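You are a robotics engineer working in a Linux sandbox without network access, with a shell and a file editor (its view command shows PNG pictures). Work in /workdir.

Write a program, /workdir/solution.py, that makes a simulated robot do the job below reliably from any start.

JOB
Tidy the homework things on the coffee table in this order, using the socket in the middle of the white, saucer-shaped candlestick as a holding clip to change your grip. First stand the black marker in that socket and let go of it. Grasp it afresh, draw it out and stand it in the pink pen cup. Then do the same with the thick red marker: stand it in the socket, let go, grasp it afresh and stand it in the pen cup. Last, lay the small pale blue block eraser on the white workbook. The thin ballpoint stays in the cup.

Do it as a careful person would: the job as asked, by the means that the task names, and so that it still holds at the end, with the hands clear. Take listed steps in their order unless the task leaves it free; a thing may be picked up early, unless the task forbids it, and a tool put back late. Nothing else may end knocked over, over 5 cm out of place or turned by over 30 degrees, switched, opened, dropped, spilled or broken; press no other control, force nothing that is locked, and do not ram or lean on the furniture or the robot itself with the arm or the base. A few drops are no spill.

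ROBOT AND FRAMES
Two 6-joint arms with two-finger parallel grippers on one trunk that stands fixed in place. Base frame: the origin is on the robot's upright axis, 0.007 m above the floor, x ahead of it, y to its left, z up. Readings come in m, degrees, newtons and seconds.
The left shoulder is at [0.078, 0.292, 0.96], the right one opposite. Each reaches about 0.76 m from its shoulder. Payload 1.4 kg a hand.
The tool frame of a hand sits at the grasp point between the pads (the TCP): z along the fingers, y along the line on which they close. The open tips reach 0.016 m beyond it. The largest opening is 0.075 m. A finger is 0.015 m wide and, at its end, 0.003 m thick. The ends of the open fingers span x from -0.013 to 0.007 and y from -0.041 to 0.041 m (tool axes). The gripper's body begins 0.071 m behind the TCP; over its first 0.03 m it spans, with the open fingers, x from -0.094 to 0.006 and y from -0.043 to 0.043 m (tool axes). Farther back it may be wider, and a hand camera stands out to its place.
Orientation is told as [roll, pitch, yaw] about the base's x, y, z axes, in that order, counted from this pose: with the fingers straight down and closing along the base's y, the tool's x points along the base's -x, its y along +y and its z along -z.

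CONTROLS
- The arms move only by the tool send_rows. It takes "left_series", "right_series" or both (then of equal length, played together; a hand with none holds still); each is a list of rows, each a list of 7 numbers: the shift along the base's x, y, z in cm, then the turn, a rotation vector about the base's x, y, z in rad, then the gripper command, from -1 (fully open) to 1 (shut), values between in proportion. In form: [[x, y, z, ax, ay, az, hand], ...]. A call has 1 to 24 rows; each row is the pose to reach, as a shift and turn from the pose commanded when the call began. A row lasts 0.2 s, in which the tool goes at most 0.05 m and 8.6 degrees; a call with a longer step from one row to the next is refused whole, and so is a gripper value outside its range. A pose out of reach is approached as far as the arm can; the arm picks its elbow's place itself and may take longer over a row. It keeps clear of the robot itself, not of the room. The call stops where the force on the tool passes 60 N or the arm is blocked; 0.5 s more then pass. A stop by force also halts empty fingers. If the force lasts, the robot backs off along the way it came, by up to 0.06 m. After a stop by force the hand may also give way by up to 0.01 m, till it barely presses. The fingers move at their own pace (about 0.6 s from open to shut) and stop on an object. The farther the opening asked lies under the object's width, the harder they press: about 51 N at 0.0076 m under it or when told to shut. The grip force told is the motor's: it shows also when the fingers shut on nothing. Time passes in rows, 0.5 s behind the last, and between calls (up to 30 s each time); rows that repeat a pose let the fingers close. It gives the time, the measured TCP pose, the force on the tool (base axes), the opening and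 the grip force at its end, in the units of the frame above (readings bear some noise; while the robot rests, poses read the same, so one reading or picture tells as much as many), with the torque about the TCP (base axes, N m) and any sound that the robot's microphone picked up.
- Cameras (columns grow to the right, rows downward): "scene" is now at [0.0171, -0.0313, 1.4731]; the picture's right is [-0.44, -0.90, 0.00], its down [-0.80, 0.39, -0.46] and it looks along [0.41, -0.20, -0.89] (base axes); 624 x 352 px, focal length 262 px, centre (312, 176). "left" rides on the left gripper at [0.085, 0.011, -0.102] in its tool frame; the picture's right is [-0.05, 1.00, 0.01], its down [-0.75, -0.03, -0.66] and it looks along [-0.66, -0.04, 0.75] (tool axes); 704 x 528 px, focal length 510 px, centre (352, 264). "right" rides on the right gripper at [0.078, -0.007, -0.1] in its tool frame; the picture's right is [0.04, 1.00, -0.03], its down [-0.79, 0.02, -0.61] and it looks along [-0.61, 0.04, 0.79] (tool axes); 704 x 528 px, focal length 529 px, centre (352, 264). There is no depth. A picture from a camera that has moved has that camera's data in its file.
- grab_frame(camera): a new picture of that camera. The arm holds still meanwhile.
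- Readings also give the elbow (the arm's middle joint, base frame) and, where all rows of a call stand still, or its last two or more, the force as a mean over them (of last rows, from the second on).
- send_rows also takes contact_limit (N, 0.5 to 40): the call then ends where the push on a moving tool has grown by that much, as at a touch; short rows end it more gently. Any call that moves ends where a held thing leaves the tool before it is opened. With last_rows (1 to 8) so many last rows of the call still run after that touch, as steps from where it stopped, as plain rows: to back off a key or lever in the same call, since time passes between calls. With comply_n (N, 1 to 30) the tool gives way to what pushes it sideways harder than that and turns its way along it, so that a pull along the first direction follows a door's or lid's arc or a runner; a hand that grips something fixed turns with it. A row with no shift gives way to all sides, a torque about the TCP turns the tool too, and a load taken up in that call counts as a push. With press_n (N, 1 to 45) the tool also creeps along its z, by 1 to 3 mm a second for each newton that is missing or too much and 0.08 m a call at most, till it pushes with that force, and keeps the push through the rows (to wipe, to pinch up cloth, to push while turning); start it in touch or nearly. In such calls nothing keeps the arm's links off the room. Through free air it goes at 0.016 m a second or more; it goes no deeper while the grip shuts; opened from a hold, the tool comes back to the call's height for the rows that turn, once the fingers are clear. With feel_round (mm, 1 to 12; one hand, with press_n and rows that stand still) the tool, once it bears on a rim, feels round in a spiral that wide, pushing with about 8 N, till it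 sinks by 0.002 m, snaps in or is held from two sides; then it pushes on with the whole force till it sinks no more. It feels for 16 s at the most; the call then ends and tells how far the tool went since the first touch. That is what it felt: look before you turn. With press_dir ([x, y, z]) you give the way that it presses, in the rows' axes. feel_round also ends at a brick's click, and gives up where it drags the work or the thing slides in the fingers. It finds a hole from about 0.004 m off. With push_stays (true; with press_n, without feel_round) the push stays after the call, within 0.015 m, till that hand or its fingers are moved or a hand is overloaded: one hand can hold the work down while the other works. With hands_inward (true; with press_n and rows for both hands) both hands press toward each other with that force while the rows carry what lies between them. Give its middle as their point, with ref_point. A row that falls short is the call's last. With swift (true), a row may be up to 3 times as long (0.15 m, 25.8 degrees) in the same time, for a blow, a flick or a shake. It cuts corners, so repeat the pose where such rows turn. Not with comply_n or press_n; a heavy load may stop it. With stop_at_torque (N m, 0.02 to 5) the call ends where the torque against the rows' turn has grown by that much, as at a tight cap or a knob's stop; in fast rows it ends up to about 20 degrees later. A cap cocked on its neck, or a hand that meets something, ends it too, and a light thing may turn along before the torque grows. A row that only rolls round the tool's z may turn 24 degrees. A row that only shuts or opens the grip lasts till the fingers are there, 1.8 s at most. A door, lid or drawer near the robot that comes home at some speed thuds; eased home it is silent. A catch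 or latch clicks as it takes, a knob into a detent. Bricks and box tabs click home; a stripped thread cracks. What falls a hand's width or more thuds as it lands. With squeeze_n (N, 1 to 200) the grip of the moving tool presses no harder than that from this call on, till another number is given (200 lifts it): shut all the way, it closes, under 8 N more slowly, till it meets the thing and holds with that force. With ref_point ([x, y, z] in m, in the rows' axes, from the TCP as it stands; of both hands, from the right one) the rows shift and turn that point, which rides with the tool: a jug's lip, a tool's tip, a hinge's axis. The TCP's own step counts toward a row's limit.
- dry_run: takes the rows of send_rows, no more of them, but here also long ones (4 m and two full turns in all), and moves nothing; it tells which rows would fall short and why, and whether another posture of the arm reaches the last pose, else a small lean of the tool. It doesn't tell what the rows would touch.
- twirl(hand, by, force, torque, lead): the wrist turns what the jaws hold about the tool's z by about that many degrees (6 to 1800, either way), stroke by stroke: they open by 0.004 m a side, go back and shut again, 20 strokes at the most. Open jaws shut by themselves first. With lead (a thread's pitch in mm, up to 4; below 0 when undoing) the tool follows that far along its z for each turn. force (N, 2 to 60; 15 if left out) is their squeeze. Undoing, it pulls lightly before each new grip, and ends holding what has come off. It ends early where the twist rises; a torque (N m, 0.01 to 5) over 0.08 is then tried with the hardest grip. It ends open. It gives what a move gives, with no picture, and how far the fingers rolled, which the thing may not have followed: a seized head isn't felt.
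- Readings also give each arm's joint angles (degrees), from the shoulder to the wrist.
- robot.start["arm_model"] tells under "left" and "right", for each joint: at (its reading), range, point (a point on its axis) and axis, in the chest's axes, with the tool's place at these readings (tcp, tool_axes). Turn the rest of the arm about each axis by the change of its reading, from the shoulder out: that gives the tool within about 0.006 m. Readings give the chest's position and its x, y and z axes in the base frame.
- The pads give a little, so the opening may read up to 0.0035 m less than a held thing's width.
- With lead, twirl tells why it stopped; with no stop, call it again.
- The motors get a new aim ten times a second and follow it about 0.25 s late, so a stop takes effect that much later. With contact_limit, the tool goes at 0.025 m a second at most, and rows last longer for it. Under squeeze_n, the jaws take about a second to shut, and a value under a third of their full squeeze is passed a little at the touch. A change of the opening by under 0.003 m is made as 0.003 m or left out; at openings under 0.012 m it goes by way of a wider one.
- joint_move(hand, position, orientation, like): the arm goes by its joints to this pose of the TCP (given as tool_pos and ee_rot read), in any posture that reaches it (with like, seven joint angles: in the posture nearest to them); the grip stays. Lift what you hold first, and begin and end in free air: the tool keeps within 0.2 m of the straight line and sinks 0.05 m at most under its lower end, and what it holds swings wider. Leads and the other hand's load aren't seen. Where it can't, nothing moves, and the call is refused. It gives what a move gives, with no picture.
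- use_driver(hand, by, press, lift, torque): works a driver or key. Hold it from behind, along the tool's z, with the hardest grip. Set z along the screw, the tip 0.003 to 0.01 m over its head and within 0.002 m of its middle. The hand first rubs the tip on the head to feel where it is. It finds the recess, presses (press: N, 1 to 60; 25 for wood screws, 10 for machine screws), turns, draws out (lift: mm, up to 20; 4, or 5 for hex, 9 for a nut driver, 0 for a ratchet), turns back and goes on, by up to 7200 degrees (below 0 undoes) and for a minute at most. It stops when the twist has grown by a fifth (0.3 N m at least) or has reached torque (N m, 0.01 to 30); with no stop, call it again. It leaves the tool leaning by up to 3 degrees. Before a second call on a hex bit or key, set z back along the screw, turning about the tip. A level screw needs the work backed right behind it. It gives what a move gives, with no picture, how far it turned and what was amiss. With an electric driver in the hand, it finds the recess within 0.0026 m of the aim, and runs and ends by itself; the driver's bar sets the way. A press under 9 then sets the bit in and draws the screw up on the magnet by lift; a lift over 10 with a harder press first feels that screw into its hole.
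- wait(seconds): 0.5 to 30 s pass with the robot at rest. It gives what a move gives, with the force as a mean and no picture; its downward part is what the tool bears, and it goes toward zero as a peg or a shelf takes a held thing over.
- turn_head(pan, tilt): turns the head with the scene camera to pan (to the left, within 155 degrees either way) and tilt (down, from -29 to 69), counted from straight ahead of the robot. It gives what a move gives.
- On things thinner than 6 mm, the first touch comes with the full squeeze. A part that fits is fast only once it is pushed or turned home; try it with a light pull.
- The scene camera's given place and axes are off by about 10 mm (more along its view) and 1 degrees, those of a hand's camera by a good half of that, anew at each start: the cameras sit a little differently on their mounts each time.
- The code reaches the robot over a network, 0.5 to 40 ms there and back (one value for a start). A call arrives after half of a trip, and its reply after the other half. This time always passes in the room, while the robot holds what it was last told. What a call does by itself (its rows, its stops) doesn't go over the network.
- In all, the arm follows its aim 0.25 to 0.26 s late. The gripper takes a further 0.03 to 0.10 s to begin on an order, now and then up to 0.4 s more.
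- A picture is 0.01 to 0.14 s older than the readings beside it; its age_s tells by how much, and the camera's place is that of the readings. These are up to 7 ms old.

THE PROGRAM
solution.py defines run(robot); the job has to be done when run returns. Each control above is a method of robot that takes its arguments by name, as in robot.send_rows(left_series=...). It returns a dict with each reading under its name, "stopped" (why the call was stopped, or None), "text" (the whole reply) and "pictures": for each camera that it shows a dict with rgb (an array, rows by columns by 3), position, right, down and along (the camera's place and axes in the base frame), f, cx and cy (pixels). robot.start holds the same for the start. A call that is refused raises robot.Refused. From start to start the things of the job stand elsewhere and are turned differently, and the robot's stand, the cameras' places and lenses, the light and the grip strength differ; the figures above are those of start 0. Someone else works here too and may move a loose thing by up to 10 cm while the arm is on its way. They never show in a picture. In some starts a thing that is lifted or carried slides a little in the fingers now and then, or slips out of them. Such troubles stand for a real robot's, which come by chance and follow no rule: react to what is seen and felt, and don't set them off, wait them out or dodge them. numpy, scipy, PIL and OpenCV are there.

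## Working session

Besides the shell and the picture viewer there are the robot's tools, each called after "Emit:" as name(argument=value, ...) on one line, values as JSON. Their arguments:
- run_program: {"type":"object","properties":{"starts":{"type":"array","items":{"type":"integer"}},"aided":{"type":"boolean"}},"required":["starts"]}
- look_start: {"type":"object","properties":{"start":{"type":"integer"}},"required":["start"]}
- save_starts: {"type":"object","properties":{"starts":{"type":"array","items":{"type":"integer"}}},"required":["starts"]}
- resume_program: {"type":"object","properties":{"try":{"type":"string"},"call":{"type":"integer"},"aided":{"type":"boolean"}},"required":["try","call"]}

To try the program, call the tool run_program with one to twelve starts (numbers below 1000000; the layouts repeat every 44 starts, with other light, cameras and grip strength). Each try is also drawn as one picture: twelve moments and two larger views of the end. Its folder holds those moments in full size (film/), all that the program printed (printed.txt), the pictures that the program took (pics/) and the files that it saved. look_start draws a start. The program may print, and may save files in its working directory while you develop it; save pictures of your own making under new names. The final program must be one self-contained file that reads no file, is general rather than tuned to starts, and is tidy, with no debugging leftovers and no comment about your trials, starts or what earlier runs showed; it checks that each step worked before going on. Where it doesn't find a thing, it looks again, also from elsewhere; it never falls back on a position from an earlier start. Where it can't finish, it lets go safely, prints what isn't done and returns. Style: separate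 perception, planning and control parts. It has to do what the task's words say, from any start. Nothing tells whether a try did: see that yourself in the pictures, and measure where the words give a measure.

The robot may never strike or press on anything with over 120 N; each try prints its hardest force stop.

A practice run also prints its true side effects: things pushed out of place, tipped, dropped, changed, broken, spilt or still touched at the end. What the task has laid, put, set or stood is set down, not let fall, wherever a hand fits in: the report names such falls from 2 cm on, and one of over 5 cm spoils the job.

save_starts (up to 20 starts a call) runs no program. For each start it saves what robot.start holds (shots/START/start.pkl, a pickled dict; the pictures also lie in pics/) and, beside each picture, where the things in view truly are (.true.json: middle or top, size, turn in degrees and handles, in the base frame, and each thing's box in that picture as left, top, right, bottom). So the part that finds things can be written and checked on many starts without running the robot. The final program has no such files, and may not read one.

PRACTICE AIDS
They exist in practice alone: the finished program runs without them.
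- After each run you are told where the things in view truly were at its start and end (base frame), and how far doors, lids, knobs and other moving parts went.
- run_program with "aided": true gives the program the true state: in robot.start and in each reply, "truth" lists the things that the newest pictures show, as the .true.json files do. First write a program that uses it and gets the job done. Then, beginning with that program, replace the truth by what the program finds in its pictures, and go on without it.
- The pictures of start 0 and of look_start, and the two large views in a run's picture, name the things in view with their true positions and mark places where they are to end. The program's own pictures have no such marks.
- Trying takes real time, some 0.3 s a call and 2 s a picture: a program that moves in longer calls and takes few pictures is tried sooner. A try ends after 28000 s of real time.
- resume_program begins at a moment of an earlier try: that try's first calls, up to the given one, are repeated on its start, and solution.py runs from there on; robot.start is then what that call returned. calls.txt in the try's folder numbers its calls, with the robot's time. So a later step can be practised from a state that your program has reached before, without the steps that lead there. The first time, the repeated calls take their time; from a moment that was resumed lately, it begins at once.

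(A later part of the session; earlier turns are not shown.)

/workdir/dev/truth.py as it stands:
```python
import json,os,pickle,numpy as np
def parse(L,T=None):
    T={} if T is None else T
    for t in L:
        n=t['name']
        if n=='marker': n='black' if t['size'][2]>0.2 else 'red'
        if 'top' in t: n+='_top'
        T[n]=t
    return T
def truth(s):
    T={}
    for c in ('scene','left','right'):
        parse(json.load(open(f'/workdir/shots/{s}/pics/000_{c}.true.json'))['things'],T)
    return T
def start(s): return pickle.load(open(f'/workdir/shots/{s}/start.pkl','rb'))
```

```bash
cd /workdir/dev; cat > kin.py <<'E'
import numpy as np
from scipy.spatial.transform import Rotation as Rot
DOWN=np.diag([-1.,1.,-1.])
def rv(v): return Rot.from_rotvec(v).as_matrix()
def rot_of(rpy): return Rot.from_euler('xyz',rpy,degrees=True).as_matrix()@DOWN
def rpy_of(R): return Rot.from_matrix(R@DOWN).as_euler('xyz',degrees=True)
def fk_model(m,q):
    p=np.array(m['tcp']);R=np.array(m['tool_axes']).T
    for j in (6,5,4,3,1,0):
        a=np.array(m['axis'][j]);a=a/np.linalg.norm(a);o=np.array(m['point'][j]);Q=rv(a*np.radians(q[j]-m['at'][j]))
        p=o+Q@(p-o);R=Q@R
    return p+[0,0,.96],R
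def ik(side,p,R):
    s=1 if side=='left' else -1
    W=p-0.044*R[:,0]-0.1663*R[:,2]-[0.06,0.3*s,0.96]
    az=np.arctan2(W[1],W[0]);u=np.array([np.cos(az),np.sin(az),0]);n=np.array([-u[1],u[0],0])
    z=R[:,2];lat=np.arcsin(np.clip(z@n,-1,1));pitch=np.arctan2(z@u,z[2])%(2*np.pi)
    r=np.hypot(W[0],W[1])-0.02-0.074*np.sin(pitch);h=W[2]-0.074*np.cos(pitch)
    d=np.hypot(r,h);a,b=0.264,0.2522
    el=np.arccos(np.clip((d*d-a*a-b*b)/(2*a*b),-1,1))
    q2=np.arctan2(r,h)-np.arctan2(b*np.sin(el),a+b*np.cos(el));q3=el+np.radians(13.76)
    y0=n-(n@z)*z;y0/=np.linalg.norm(y0);x0=np.cross(y0,z)
    roll=np.arctan2(R[:,0]@y0,R[:,0]@x0)
    return np.degrees([-s*az,q2,0,q3,pitch-q2-q3,np.pi/2+s*lat,-s*roll]),d
if __name__=='__main__':
    from truth import *
    np.set_printoptions(precision=2,suppress=True,linewidth=200)
    rng=np.random.default_rng(0)
    for st in(0,3,13,33):
      d=start(st)
      for s in('left','right'):
        m=d['arm_model'][s]
        print(ik(s,np.array(d[s+'_tool_pos']),rot_of(d[s+'_ee_rot']))[0]-m['at'],d[s+'_tool_pos'],d[s+'_ee_rot'],d['chest position'])
        q=np.array(m['at'])+rng.uniform(-30,30,7);q[2]=0
        print('   ',ik(s,*fk_model(m,q))[0]-q)
E
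python3 kin.py; python3 -c "
from truth import *
for s in range(44):
    d=start(s);print(s,d['left_tool_pos'],d['right_tool_pos'],d['head pan, tilt'],d['pictures']['scene']['position'],d['pictures']['scene']['f'],d['pictures']['left']['rgb'].shape,d['pictures']['scene']['rgb'].shape) if s in (13,23,32,33,38,41) else 0
"
```

```text
[-0.03  0.03  0.   -0.07  0.09  0.04  0.01] [0.3676, 0.1519, 0.7292] [0.2, -0.6, 0.0] [0.0, -0.0, 0.96]
    [-0.    0.02  0.   -0.02  0.01 -0.    0.  ]
[-0.03  0.02  0.   -0.03  0.04 -0.05 -0.01] [0.4528, -0.2175, 0.7599] [0.4, 0.0, 0.0] [0.0, -0.0, 0.96]
    [-0.01  0.02  0.   -0.02  0.01  0.   -0.  ]
[ 0.02 -0.05  0.    0.03  0.03  0.06  0.06] [0.2709, -0.0309, 0.7372] [-0.6, 0.1, -0.1] [0.0001, -0.0, 0.96]
    [-0.    0.    0.   -0.01  0.   -0.   -0.  ]
[-0.    0.05  0.   -0.04  0.    0.06  0.03] [0.3006, -0.4537, 0.7034] [0.3, 0.1, -0.1] [0.0001, -0.0, 0.96]
    [-0.01  0.02  0.   -0.01 -0.01  0.   -0.  ]
[-0.02 -0.02  0.    0.08 -0.07 -0.   -0.05] [0.3807, 0.113, 0.6848] [0.0, -0.7, -0.2] [-0.0001, 0.0, 0.96]
    [-0.01  0.01  0.   -0.   -0.01 -0.   -0.01]
[-0.02  0.04  0.   -0.1   0.11 -0.02 -0.01] [0.4546, -0.1921, 0.7209] [0.6, -0.3, 0.0] [-0.0001, 0.0, 0.96]
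    [ 0.01  0.01  0.   -0.01  0.01  0.    0.  ]
[ 0.   -0.03  0.    0.01  0.02 -0.01 -0.03] [0.2722, -0.0347, 0.7604] [-0.1, -0.6, -0.2] [-0.0, -0.0001, 0.9599]
    [-0.01  0.01  0.   -0.02  0.   -0.   -0.  ]
[-0.03  0.02  0.   -0.04  0.02 -0.05 -0.02] [0.3101, -0.4678, 0.691] [-0.2, 0.0, -0.1] [-0.0, -0.0001, 0.9599]
    [ 0.02  0.01  0.   -0.01 -0.01 -0.    0.02]
13 [0.3807, 0.113, 0.6848] [0.4546, -0.1921, 0.7209] [25.2, 60.9] [0.02   0.031  1.4753] 248.2 (528, 704, 3) (352, 624, 3)
23 [0.3325, -0.012, 0.7491] [0.3749, -0.3922, 0.7006] [-50.3, 60.1] [ 1.3000e-03 -5.7000e-02  1.4764e+00] 281.5 (528, 704, 3) (352, 624, 3)
32 [0.4138, 0.2668, 0.7362] [0.3735, -0.1302, 0.6928] [-0.5, 58.1] [ 3.070e-02 -7.000e-04  1.479e+00] 216.5 (528, 704, 3) (352, 624, 3)
33 [0.2722, -0.0347, 0.7604] [0.3101, -0.4678, 0.691] [-66.5, 68.8] [-0.0215 -0.0563  1.4661] 268.5 (528, 704, 3) (352, 624, 3)
38 [0.2906, 0.3373, 0.7223] [0.3335, 0.0101, 0.7154] [11.6, 62.9] [0.0227 0.0141 1.4728] 267.6 (528, 704, 3) (352, 624, 3)
41 [0.4142, 0.2226, 0.6745] [0.4155, -0.2047, 0.6841] [9.3, 68.8] [0.0146 0.0099 1.4662] 269.6 (528, 704, 3) (352, 624, 3)
```

Emit:
look_start(start=7)

```text
t: 0.0
left_tool_pos: [0.3807, 0.1174, 0.6616]
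left_ee_rot: [-0.2, -1.0, -0.2]
left_contact_force: [-0.6, 0.2, -0.1]
left_ft_torque: [-0.01, -0.01, 0.02]
left_gripper_width: 0.0751
left_grip_force: 0.0
left_joint angles: [26.7, 58.4, 0.0, 96.3, 24.3, 90.3, 26.5]
left_elbow: [0.2791, 0.1899, 1.0979]
right_tool_pos: [0.4331, -0.3034, 0.7392]
right_ee_rot: [0.3, -0.3, 0.6]
right_contact_force: [0.7, 0.0, 0.1]
right_ft_torque: [-0.02, -0.05, 0.0]
right_gripper_width: 0.0751
right_grip_force: 0.0
right_joint angles: [-0.5, 48.4, 0.0, 93.5, 37.8, 89.7, -1.2]
right_elbow: [0.277, -0.3019, 1.1351]
chest position: [-0.0002, -0.0, 0.9601]
chest axes: [[1.0, -0.0003, 0.0], [0.0003, 1.0, 0.0], [0.0, 0.0, 1.0]]
head pan, tilt: [-46.5, 66.0]
pictures: runs/004_start7/pics/000_scene.png, runs/004_start7/pics/000_right.png, runs/004_start7/pics/000_left.png
```

```bash
cd /workdir/dev; sed -n '1,/^if __name__/p' kin.py | head -n -1 > base.py; cat >> base.py <<'E'
import pickle,time
LOG=[]
def truth_of(r,T=None):
    T={} if T is None else T
    for t in r.get('truth',[]):
        n=t['name']
        if n=='marker': n='black' if t['size'][2]>0.2 else 'red'
        if 'top' in t: n+='_top'
        T[n]=t
    return T
class Rob:
    def __init__(s,robot): s.r=robot;s.st=robot.start;s.g={'left':-1,'right':-1};s.T=truth_of(robot.start);s.log('start',robot.start)
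    def log(s,tag,r):
        LOG.append((tag,r));truth_of(r,s.T)
        if 'left_tool_pos' in r: s.st=r
    def pose(s,h): return np.array(s.st[h+'_tool_pos']),rot_of(s.st[h+'_ee_rot'])
    def shift(s,h,dp,dr=np.zeros(3),hold=0,step=0.04,**k):
        n=max(1,int(np.ceil(max(np.linalg.norm(dp)/step,np.linalg.norm(dr)/np.radians(7.5)))))
        m=int(np.ceil(n/22));n=int(np.ceil(n/m))
        for _ in range(m):
            rows=[[*(np.array(dp)/m*100*(i+1)/n),*(np.array(dr)/m*(i+1)/n),s.g[h]] for i in range(n)]
            rows=[[float(x) for x in r] for r in rows+rows[-1:]*hold]
            s.log('move',s.r.send_rows(**{h+'_series':rows},**k))
            if s.st['stopped']: print('STOP',s.st['stopped']);break
    def go(s,h,p,R,**k):
        p0,R0=s.pose(h);s.shift(h,p-p0,Rot.from_matrix(R@R0.T).as_rotvec(),**k)
        p0,R0=s.pose(h);return np.r_[(p0-p)*1000,np.degrees(Rot.from_matrix(R0@R.T).as_rotvec())]
    def pic(s,c,tag=''):
        r=s.r.grab_frame(camera=c);s.log('pic'+tag,r);return r['pictures'][c]
def ok(h,p,R):
    q,d=ik(h,p,R);return d<0.5 and abs(q[4])<82 and 10<q[5]<170 and abs(q[6])<112 and q[1]<112
def ori(az,pitch,roll): return rv([0,0,np.radians(az)])@rv([0,-np.radians(pitch),0])@DOWN@rv([0,0,np.radians(roll)])
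np.set_printoptions(precision=1,suppress=True,linewidth=200)
E
cat base.py > ../solution.py; cat >> ../solution.py <<'E'
def run(robot):
    r=Rob(robot);T=r.T;rng=np.random.default_rng(1)
    try:
        zt=T['coffee table']['foot_top_z'][1];C=np.array(T['white candlestick_top']['top']);cup=np.array(T['pen cup']['centre'])
        print(r.go('right',np.array([0.3,-0.5,0.78]),ori(-40,10,0)))
        print(r.st['text']);print(r.st['pictures'].keys())
        print(r.go('left',np.array([0.3,0.5,0.78]),ori(40,10,0)))
        r.log('head',robot.turn_head(pan=0,tilt=66));print(r.st['text']);print(r.st['pictures'].keys())
        r.pic('scene');print(LOG[-1][1]['text'])
        for h in('left','right'):
            pc=robot.start['pictures'][h];R0=rot_of(robot.start[h+'_ee_rot']);co=R0.T@(pc['position']-robot.start[h+'_tool_pos']);ray=R0.T@(pc['along']-0.25*pc['down']);ray/=np.linalg.norm(ray)
            n=0
            while n<(22 if h=='left' else 14):
                R=ori(rng.uniform(-110,110),rng.uniform(-55,25),rng.uniform(-40,40))
                tg=np.array([rng.uniform(.35,.52),rng.uniform(-.05,.2) if h=='left' else rng.uniform(-.15,.1),zt])
                p=tg-R@ray*rng.uniform(.3,.5)-R@co
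                if not ok(h,p,R) or p[2]<zt+.2 or (p+R@co)[0]<.24 or p[0]<.27 or (R@ray)[2]>-.75: continue
                n+=1;e=r.go(h,p,R);print(h,n,e,r.go(h,p,R),r.st[h+'_contact_force']);r.pic(h)
            if h=='left':
                for az,pt,ro,dist in((-10,15,0,.28),(-10,15,0,.2),(-10,30,0,.19),(30,15,0,.2),(-10,15,0,.3)):
                    R=ori(az,pt,ro);p=C-R@ray*dist-R@co
                    if ok(h,p,R): r.go(h,p,R);r.pic(h,'close')
                    else: print('no',ik(h,p,R))
                for g in(-.5,0,.3,.6,1,-1):
                    r.g[h]=g;r.shift(h,[0,0,0]);r.pic(h,'grip');print(g,r.st['left_gripper_width'],r.st['left_grip_force'])
                for ax in range(3):
                    for sg in(1,1,1,1,1,-1,-1,-1,-1,-1):
                        p0,R0=r.pose(h);r.shift(h,np.eye(3)[ax]*sg*.002);p1,R1=r.pose(h)
                        print(ax,sg,(p1-p0)*1000,np.degrees(Rot.from_matrix(R1@R0.T).as_rotvec()),r.st[h+'_contact_force'],r.st['t'])
                        if ax<2: r.pic(h,'step')
                r.shift(h,[0,0,.15]);r.go('left',np.array([0.3,0.5,0.78]),ori(40,10,0))
    finally: pickle.dump(LOG,open('log.pkl','wb'))
E
```

```text
(no output)
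```

Emit:
run_program(starts=[0], aided=true)

```text
start 0: the program ran to its end; ended at 174 s after 188 calls; force stops 0; side effects: none; picture: runs/005_start0/film.png
truly, at the start (base frame, m): marker middle [0.348, -0.032, 0.421], turned -89.0 degrees; white candlestick top [0.485, 0.196, 0.419], turned 1.0 degrees; marker middle [0.345, -0.057, 0.421], turned -89.0 degrees; eraser middle [0.364, 0.125, 0.427], turned -179.0 degrees; workbook middle [0.501, -0.282, 0.421], turned -35.0 degrees; ballpoint pen middle [0.497, 0.015, 0.5], turned 113.0 degrees; pen cup middle [0.515, 0.023, 0.476], turned 114.0 degrees; enamel candlestick middle [0.498, 0.197, 0.431], turned 1.0 degrees; coffee table middle [0.496, 0.056, 0.204], turned -91.0 degrees
truly, at the end (base frame, m): marker middle [0.348, -0.032, 0.421], turned -89.0 degrees; white candlestick top [0.485, 0.196, 0.419], turned 1.0 degrees; pen cup top [0.515, 0.023, 0.418], turned 114.0 degrees; marker middle [0.345, -0.057, 0.421], turned -89.0 degrees; eraser middle [0.364, 0.125, 0.427], turned -179.0 degrees; workbook middle [0.501, -0.282, 0.421], turned -35.0 degrees; ballpoint pen middle [0.497, 0.015, 0.5], turned 113.0 degrees; pen cup middle [0.515, 0.023, 0.476], turned 114.0 degrees; coffee table middle [0.496, 0.056, 0.204], turned -91.0 degrees; enamel candlestick middle [0.498, 0.197, 0.431], turned 1.0 degrees
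   0.1 -0.1] [2.4, -0.7, -4.1] 107.7
1 1 [0.1 1.3 0.2] [-0.   0.   0.2] [1.9, -0.5, -0.7] 108.4
1 1 [0.5 1.  0.1] [-0.1 -0.1 -0.1] [1.8, -1.1, -3.4] 109.2
1 1 [-0.9  2.5 -0.3] [0.  0.1 0.1] [0.3, -0.5, -1.4] 109.9
1 1 [0.6 1.2 0. ] [-0.  -0.1  0. ] [0.0, -1.6, -2.7] 110.6
1 1 [-0.7  2.8 -0.2] [0.  0.1 0.1] [0.0, -0.3, -0.5] 111.4
1 -1 [-0.2 -0.7  0.2] [-0.  -0.  -0.1] [0.3, -0.4, -1.9] 112.1
1 -1 [-0.1 -0.9 -0.2] [ 0.  -0.  -0.1] [0.4, 0.3, -1.9] 112.8
1 -1 [ 1.1 -1.5  0.3] [-0.  -0.2 -0. ] [0.1, 0.5, -2.2] 113.6
1 -1 [ 0.5 -2.3 -0.1] [-0.1 -0.2 -0. ] [2.0, -0.4, -5.2] 114.5
1 -1 [-0.3 -2.4  0.1] [-0.  -0.1 -0.1] [-0.1, 0.9, -2.4] 115.3
2 1 [ 1.1 -0.3  1.3] [-0.1 -0.2 -0. ] [0.8, 0.9, -3.3] 116.0
2 1 [ 0.8 -0.4  2. ] [-0.  -0.1  0. ] [2.0, 0.3, -2.9] 116.7
2 1 [1.4 0.1 2.6] [-0.1 -0.3 -0. ] [3.4, -0.6, -6.1] 117.4
2 1 [-0.3 -0.4  1.8] [0. 0. 0.] [2.6, 0.1, -3.1] 118.1
2 1 [ 0.5 -0.6  1.9] [0. 0. 0.] [1.6, -0.3, -4.8] 118.8
2 -1 [-1.   0.3 -0.6] [0.  0.1 0. ] [0.6, 0.4, -1.4] 119.6
2 -1 [-0.1  0.  -0.1] [0. 0. 0.] [0.3, 0.7, 0.3] 120.3
2 -1 [ 1.  -0.2 -0.1] [-0.  -0.1 -0. ] [-2.9, 1.3, 4.3] 121.0
2 -1 [ 1.9  0.1 -0.3] [-0.1 -0.2  0.1] [-3.4, 0.6, 5.3] 121.7
2 -1 [-0.2 -0.6 -2. ] [-0.  -0.  -0.1] [-1.0, -0.7, 2.5] 122.4
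right 1 [ 3.2 -1.5  4.7  0.2 -1.5  0.3] [ 0.5 -0.3 -1.1 -0.2  0.3 -0.2] [0.3, -1.2, -0.6]
right 2 [ 0.2  2.6  2.5  0.2  0.6 -0.8] [-0.2  0.1 -2.7  0.2  0.  -0.2] [4.0, 2.9, -1.1]
right 3 [-5.2 -1.3 -9.4 -0.2  0.6  1.4] [-0.6 -0.3  0.8 -0.1  0.1  0.1] [7.3, -0.5, -2.4]
right 4 [ 0.5 -0.6  1.7  0.8  0.4  0.1] [ 0.6 -1.8  0.3 -0.1  0.1 -0.4] [3.5, 1.1, -3.4]
right 5 [ 5.   6.  10.3  1.3 -1.1  0.2] [-1.3 -0.7 -1.3 -0.2  0.3  0.3] [-0.7, 0.1, 1.5]
right 6 [-1.3 -1.4 -1.2 -0.6 -1.   0.3] [-0.5  0.4 -1.  -0.1  0.2  0.2] [-4.8, -1.8, 1.7]
right 7 [ 1.7  0.8  3.9  1.3 -0.3 -0.1] [-0.2 -3.2 -2.9 -0.6  0.6 -0.1] [-4.2, -5.9, 1.3]
right 8 [ 0.3  0.4  0.1 -0.7 -0.5  0.4] [-0.1  0.6 -0.7 -0.2  0.1  0.2] [-1.2, 0.2, 1.2]
right 9 [-4.2 -2.1 -5.6 -1.2  1.2 -1.4] [-0.2  0.9 -0.8 -0.3 -0.2  0.3] [1.8, 0.8, -2.6]
right 10 [ 0.1  2.2  0.6 -1.4  0.5  0.5] [ 2.9 -0.7  4.  -0.1 -0.4 -0.2] [-2.0, 2.0, 3.6]
right 11 [ 2.5  1.4  3.6  1.1 -0.3 -0.4] [ 0.2 -1.2  0.3 -0.   0.1 -0.2] [-10.6, -3.7, 3.2]
right 12 [-4.7 -1.7 -8.8 -1.   0.1 -0.2] [-1.8 -1.1 -2.7 -0.2 -0.   0.2] [2.5, 5.1, -3.4]
right 13 [ 5.   5.4 12.2  1.  -1.2  0.5] [ 1.5  0.4  0.   0.2 -0.3 -0. ] [0.8, 0.5, 0.0]
right 14 [ -6.8  -6.2 -11.6   0.3   1.1   0.2] [-2.  -1.4 -2.8 -0.   0.3 -0.4] [2.8, 0.4, -3.2]
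```

```bash
cd /workdir; ls runs/005_start0 runs/005_start0/pics | head -30; head -c 7500 runs/005_start0/printed.txt; df -h . | tail -1
```

```text
runs/005_start0:
calls.txt
film
film.png
log.pkl
pics
printed.txt
solution.py

runs/005_start0/pics:
000_left.json
000_left.png
000_right.json
000_right.png
000_scene.json
000_scene.png
005_scene.json
005_scene.png
008_left.json
008_left.png
013_left.json
013_left.png
017_left.json
017_left.png
022_left.json
022_left.png
026_left.json
026_left.png
030_left.json
030_left.png
[-0.9  0.2 -1.9 -0.   0.6 -0.2]
t: 2.4
left_tool_pos: [0.3677, 0.1521, 0.7292]
left_ee_rot: [0.2, -0.6, 0.0]
left_contact_force: [0.2, 0.5, 0.2]
left_ft_torque: [-0.01, -0.02, -0.03]
left_gripper_width: 0.0749
left_grip_force: 0.0
left_joint angles: [23.0, 43.9, 0.0, 105.5, 30.1, 90.4, 23.0]
left_elbow: [0.2471, 0.2211, 1.1501]
right_tool_pos: [0.2991, -0.4998, 0.7781]
right_ee_rot: [-0.4, -9.6, -40.1]
right_contact_force: [2.7, -1.1, -0.5]
right_ft_torque: [-0.05, 0.02, -0.09]
right_gripper_width: 0.0749
right_grip_force: 0.1
right_joint angles: [-39.7, 25.6, 0.0, 122.4, 22.4, 90.4, 0.4]
right_elbow: [0.1631, -0.3859, 1.1981]
right joints allow a turn about the tool's z of: [120.0, -120.0]
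chest position: [0.0, -0.0, 0.96]
chest axes: [[1.0, 0.0, 0.0], [0.0, 1.0, 0.0], [0.0, 0.0, 1.0]]
head pan, tilt: [-26.4, 62.7]
dict_keys([])
[-0.7  0.2  1.4  0.4 -0.2  0.2]
t: 6.0
left_tool_pos: [0.2986, 0.4999, 0.7815]
left_ee_rot: [0.2, -10.2, 40.2]
left_contact_force: [-1.8, -1.1, 0.4]
left_ft_torque: [0.06, -0.03, 0.01]
left_gripper_width: 0.0749
left_grip_force: 0.1
left_joint angles: [-39.9, 24.5, 0.0, 122.9, 22.3, 90.3, 0.4]
left_elbow: [0.16, 0.3831, 1.2]
right_tool_pos: [0.2987, -0.5003, 0.7782]
right_ee_rot: [-0.4, -9.6, -40.1]
right_contact_force: [2.3, -1.9, -1.2]
right_ft_torque: [-0.04, 0.04, -0.05]
right_gripper_width: 0.0749
right_grip_force: 0.0
right_joint angles: [-39.8, 25.6, 0.0, 122.4, 22.4, 90.5, 0.3]
right_elbow: [0.1631, -0.3859, 1.1981]
chest position: [0.0, -0.0, 0.96]
chest axes: [[1.0, 0.0, 0.0], [0.0, 1.0, 0.0], [0.0, 0.0, 1.0]]
head pan, tilt: [-0.1, 65.9]
dict_keys([])
taken
left 1 [ 0.5  1.3  1.   0.1 -0.6 -0.3] [ 0.9  0.3 -1.1  0.   0.  -0. ] [-2.2, 0.2, 1.8]
left 2 [-1.3 -0.8 -5.5  0.8  0.7  0.7] [-0.9 -0.8  0.8 -0.  -0.4 -0. ] [2.4, -1.6, -3.2]
left 3 [ 2.2 -1.1  7.2 -0.  -1.1 -0. ] [-0.7 -0.5 -1.1 -0.3  0.1  0. ] [-5.7, 0.8, 2.0]
left 4 [-0.3  3.6 -5.8  0.3  0.1 -0. ] [-1.1  0.6 -0.8  0.2  0.1 -0. ] [-2.1, -0.1, 0.3]
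left 5 [ 0.8 -1.8  3.1  0.2  0.9  0.3] [-0.8 -0.7 -1.7  0.   0.4 -0.3] [2.8, -1.5, -1.7]
left 6 [-1.3  3.1 -3.2  0.8  1.2 -0.5] [ 0.7 -0.4 -0.2  0.2  0.3  0.3] [3.7, -1.0, -3.1]
left 7 [ 3.6 -6.9  8.5 -1.7 -1.   0.5] [ 1.  -0.4  0.4  0.2  0.3  0.1] [-5.7, 0.7, 2.8]
left 8 [-5.2  3.2 -7.   0.3  0.8 -1.1] [-0.   2.2  0.   0.2  0.2  0.4] [0.2, 1.3, -0.1]
left 9 [ 4.4 -2.5  8.1 -1.4 -0.7 -0.3] [ 0.   1.4 -0.4  0.1  0.2  0.2] [-1.9, 2.8, 2.5]
left 10 [ 0.  -2.6  0.5  0.5 -1.2 -0.1] [-0.6  1.  -0.9  0.1  0.3  0. ] [-0.8, 0.5, 0.2]
left 11 [-3.8  4.  -8.4  1.   0.5  0.4] [ 0.7  1.3 -0.7  0.3 -0.3 -0.1] [-1.3, 1.5, 0.2]
left 12 [ 0.7 -1.5  1.7  0.9  0.7 -0.7] [-0.8 -0.8  0.9  0.2 -0.1  0.1] [1.3, 0.7, -1.3]
left 13 [ 0.5  1.2 -2.3  0.   1.8  0.7] [-0.2 -0.9  0.5  0.  -0.1 -0.1] [7.9, -4.7, -3.7]
left 14 [ 6.2 -3.1 10.   0.4 -1.6 -0.7] [-1.6 -0.5 -0.5  0.2 -0.1 -0.2] [0.2, 0.1, 1.5]
left 15 [ -5.9   6.8 -11.4  -0.1   0.6   0.5] [ 0.2 -0.6 -1.7 -0.2 -0.1  0.1] [-1.3, 0.9, -1.5]
left 16 [-1.5 -3.6  1.1  1.1  0.   0.3] [ 1.3 -1.8  4.1 -0.2 -0.3  0.3] [-5.9, -0.2, 1.0]
left 17 [ 6.7  0.7  8.1 -1.3 -0.7  0.3] [ 2.4 -0.9  1.8 -0.1 -0.5 -0.3] [-2.4, 0.5, 2.1]
left 18 [ 43.   26.2 -47.1  -0.5 -11.4 105.1] [ 39.4  26.7 -44.6  -0.4 -11.1 101.6] [-0.1, 0.6, 1.3]
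left 19 [-4.9  1.6 -8.   0.   0.9 -1. ] [-0.3 -0.3  0.2 -0.1  0.1  0. ] [4.9, -1.0, -4.1]
left 20 [ 6.1  0.5  7.1 -0.4 -0.6  0.9] [ 1.1 -0.7  1.9 -0.3 -0.2  0.1] [-1.4, 1.8, 2.9]
left 21 [-5.2 -1.  -5.5  0.3  0.5 -1.4] [-4.6  1.7 -5.2 -0.   0.7  0.1] [2.8, -1.2, -3.1]
left 22 [ 3.  -0.3  2.2 -0.1  1.9  0.7] [-0.1 -0.  -0.5  0.   0.3  0.1] [4.3, -2.2, -1.2]
-0.5 0.0559 0.2
0 0.038 0.1
0.3 0.026 0.2
0.6 0.0151 0.1
1 0.0 39.0
-1 0.0746 0.0
0 1 [1.4 0.  0.3] [-0.  -0.1  0.1] [-0.7, -0.9, -1.9] 101.1
0 1 [ 4.2 -0.1  0.7] [-0.  -0.2  0.1] [-0.6, -0.5, -1.5] 101.8
0 1 [ 2.4 -0.6  0.6] [-0.  -0.1 -0. ] [-1.2, -0.6, -0.6] 102.6
0 1 [ 1.4 -0.4  0.1] [0.  0.1 0. ] [-0.8, -0.2, -0.5] 103.3
0 1 [4.3 0.3 0.9] [-0.1 -0.3  0. ] [-0.8, 1.2, 0.2] 104.0
0 -1 [-0.1 -0.5  0.1] [0. 0. 0.] [0.4, -0.3, -1.3] 104.8
0 -1 [-4.9  1.6 -0.8] [0.1 0.5 0. ] [0.5, -0.9, -1.4] 105.5
0 -1 [-1.7  0.  -0.5] [0. 0. 0.] [2.1, -0.4, -2.9] 106.2
0 -1 [-4.3  0.9 -0.9] [ 0.2  0.4 -0.1] [1.3, -0.9, -2.5] 107.0
0 -1 [-2.7 -0.1 -0.4] [ 0.   0.1 -0.1] [2.4, -0.7, -4.1] 107.7
1 1 [0.1 1.3 0.2] [-0.   0.   0.2] [1.9, -0.5, -0.7] 108.4
1 1 [0.5 1.  0.1] [-0.1 -0.1 -0.1] [1.8, -1.1, -3.4] 109.2
1 1 [-0.9  2.5 -0.3] [0.  0.1 0.1] [0.3, -0.5, -1.4] 109.9
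1 1 [0.6 1.2 0. ] [-0.  -0.1  0. ] [0.0, -1.6, -2.7] 110.6
1 1 [-0.7  2.8 -0.2] [0.  0.1 0.1] [0.0, -0.3, -0.5] 111.4
1 -1 [-0.2 -0.7  0.2] [-0.  -0.  -0.1] [0.3, -0.4, -1.9] 112.1
1 -1 [-0.1 -0.9 -0.2] [ 0.  -0.  -0.1] [0.4, 0.3, -1.9] 112.8
1 -1 [ 1.1 -1.5  0.3] [-0.  -0.2 -0. ] [0.1, 0.5, -2.2] 113.6
1 -1 [ 0.5 -2.3 -0.1] [-0.1 -0.2 -0. ] [2.0, -0.4, -5.2] 114.5
1 -1 [-0.3 -2.4  0.1] [-0.  -0.1 -0.1] [-0.1, 0.9, -2.4] 115.3
2 1 [ 1.1 -0.3  1.3] [-0.1 -0.2 -0. ] [0.8, 0.9, -3.3] 116.0
2 1 [ 0.8 -0.4  2. ] [-0.  -0.1  0. ] [2.0, 0.3, -2.9] 116.7
2 1 [1.4 0.1 2.6] [-0.1 -0.3 -0. ] [3.4, -0.6, -6.1] 117.4
2 1 [-0.3 -0.4  1.8] [0. 0. 0.] [2.6, 0.1, -3.1] 118.1
2 1 [ 0.5 -0.6  1.9] [0. 0. 0.] [1.6, -0.3, -4.8] 118.8
2 -1 [-1.   0.3 -0.6] [0.  0.1 0. ] [0.6, 0.4, -1.4] 119.6
2 -1 [-0.1  0.  -0.1] [0. 0. 0.] [0.3, 0.7, 0.3] 120.3
2 -1 [ 1.  -0.2 -0.1] [-0.  -0.1 -0. ] [-2.9, 1.3, 4.3] 121.0
2 -1 [ 1.9  0.1 -0.3] [-0.1 -0.2  0.1] [-3.4, 0.6, 5.3] 121.7
2 -1 [-0.2 -0.6 -2. ] [-0.  -0.  -0.1] [-1.0, -0.7, 2.5] 122.4
right 1 [ 3.2 -1.5  4.7  0.2 -1.5  0.3] [ 0.5 -0.3 -1.1 -0.2  0.3 -0.2] [0.3, -1.2, -0.6]
right 2 [ 0.2  2.6  2.5  0.2  0.6 -0.8] [-0.2  0.1 -2.7  0.2  0.  -0.2] [4.0, 2.9, -1.1]
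right 3 [-5.2 -1.3 -9.4 -0.2  0.6  1.4] [-0.6 -0.3  0.8 -0.1  0.1  0.1] [7.3, -0.5, -2.4]
right 4 [ 0.5 -0.6  1.7  0.8  0.4  0.1] [ 0.6 -1.8  0.3 -0.1  0.1 -0.4] [3.5, 1.1, -3.4]
right 5 [ 5.   6.  10.3  1.3 -1.1  0.2] [-1.3 -0.7 -1.3 -0.2  0.3  0.3] [-0.7, 0.1, 1.5]
right 6 [-1.3 -1.4 -1.2 -0.6 -1.   0.3] [-0.5  0.4 -1.  -0.1  0.2  0.2] [-4.8, -1.8, 1.7]
right 7 [ 1.7  0.8  3.9  1.3 -0.3 -0.1] [-0.2 -3.2 -2.9 -0.6  0.6 -0.1] [-4.2, -5.9, 1.3]
right 8 [ 0.3  0.4  0.1 -0.7 -0.5  0.4] [-0.1  0.6 -0.7 -0.2  0.1  0.2] [-1.2, 0.2, 1.2]
right 9 [-4.2 -2.1 -5.6 -1.2  1.2 -1.4] [-0.2  0.9 -0.8 -0.3 -0.2  0.3] [1.8, 0.8, -2.6]
right 10 [ 0.1  2.2  0.6 -1.4  0.5  0.5] [ 2.9 -0.7  4.  -0.1 -0.4 -0.2] [-2.0, 2.0, 3.6]
right 11 [ 2.5  1.4  3.6  1.1 -0.3 -0.4] [ 0.2 -1.2  0.3 -0.   0.1 -0.2] [-10.6, -3.7, 3.2]
right 12 [-4.7 -1.7 -8.8 -1.   0.1 -0.2] [-1.8 -1.1 -2.7 -0.2 -0.   0.2] [2.5, 5.1, -3.4]
right 13 [ 5.   5.4 12.2  1.  -1.2  0.5] [ 1.5  0.4  0.   0.2 -0.3 -0. ] [0.8, 0.5, 0.0]
right 14 [ -6.8  -6.2 -11.6   0.3   1.1   0.2] [-2.  -1.4 -2.8 -0.   0.3 -0.4] [2.8, 0.4, -3.2]
/dev/vda        252G  1.7G   80G   3% /
```

```bash
cd /workdir/dev; cat > mont.py <<'E'
import numpy as np,cv2,sys
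def mont(ims,fn='/workdir/dev/m.png',cols=3,scale=1.0,labels=None):
    ims=[cv2.resize(np.ascontiguousarray(i),None,fx=scale,fy=scale,interpolation=cv2.INTER_AREA if scale<1 else cv2.INTER_CUBIC) for i in ims]
    h=max(i.shape[0] for i in ims);w=max(i.shape[1] for i in ims)
    W=np.zeros((h*((len(ims)+cols-1)//cols),w*min(cols,len(ims)),3),np.uint8)
    for k,i in enumerate(ims):
        if i.ndim==2:i=np.dstack([i]*3)
        W[h*(k//cols):h*(k//cols)+i.shape[0],w*(k%cols):w*(k%cols)+i.shape[1]]=i
        cv2.putText(W,str(labels[k] if labels else k),(w*(k%cols)+3,h*(k//cols)+14),0,.5,(255,255,0),1)
    cv2.imwrite(fn,W[...,::-1])
if __name__=='__main__':
    mont([cv2.imread(f)[...,::-1] for f in sys.argv[3:]],cols=int(sys.argv[1]),scale=float(sys.argv[2]),labels=[f.split('/')[-1][:-4] for f in sys.argv[3:]])
E
python3 -c "
import pickle
from mont import *
L=pickle.load(open('../runs/005_start0/log.pkl','rb'))
P=[list(r['pictures'].values())[0]['rgb'] for t,r in L if t=='picclose']
G=[list(r['pictures'].values())[0]['rgb'] for t,r in L if t=='picgrip']
A=[list(r['pictures'].values())[0]['rgb'] for t,r in L if t=='pic']
mont([P[1],G[3],G[4],A[1],A[2],A[5]],scale=.9)
print([ (k,v) for k,v in [r for t,r in L if t=='pic'][3].items() if k not in('pictures','truth')])
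"
```

```text
[('stopped', None), ('text', 'taken'), ('taken', '')]
```

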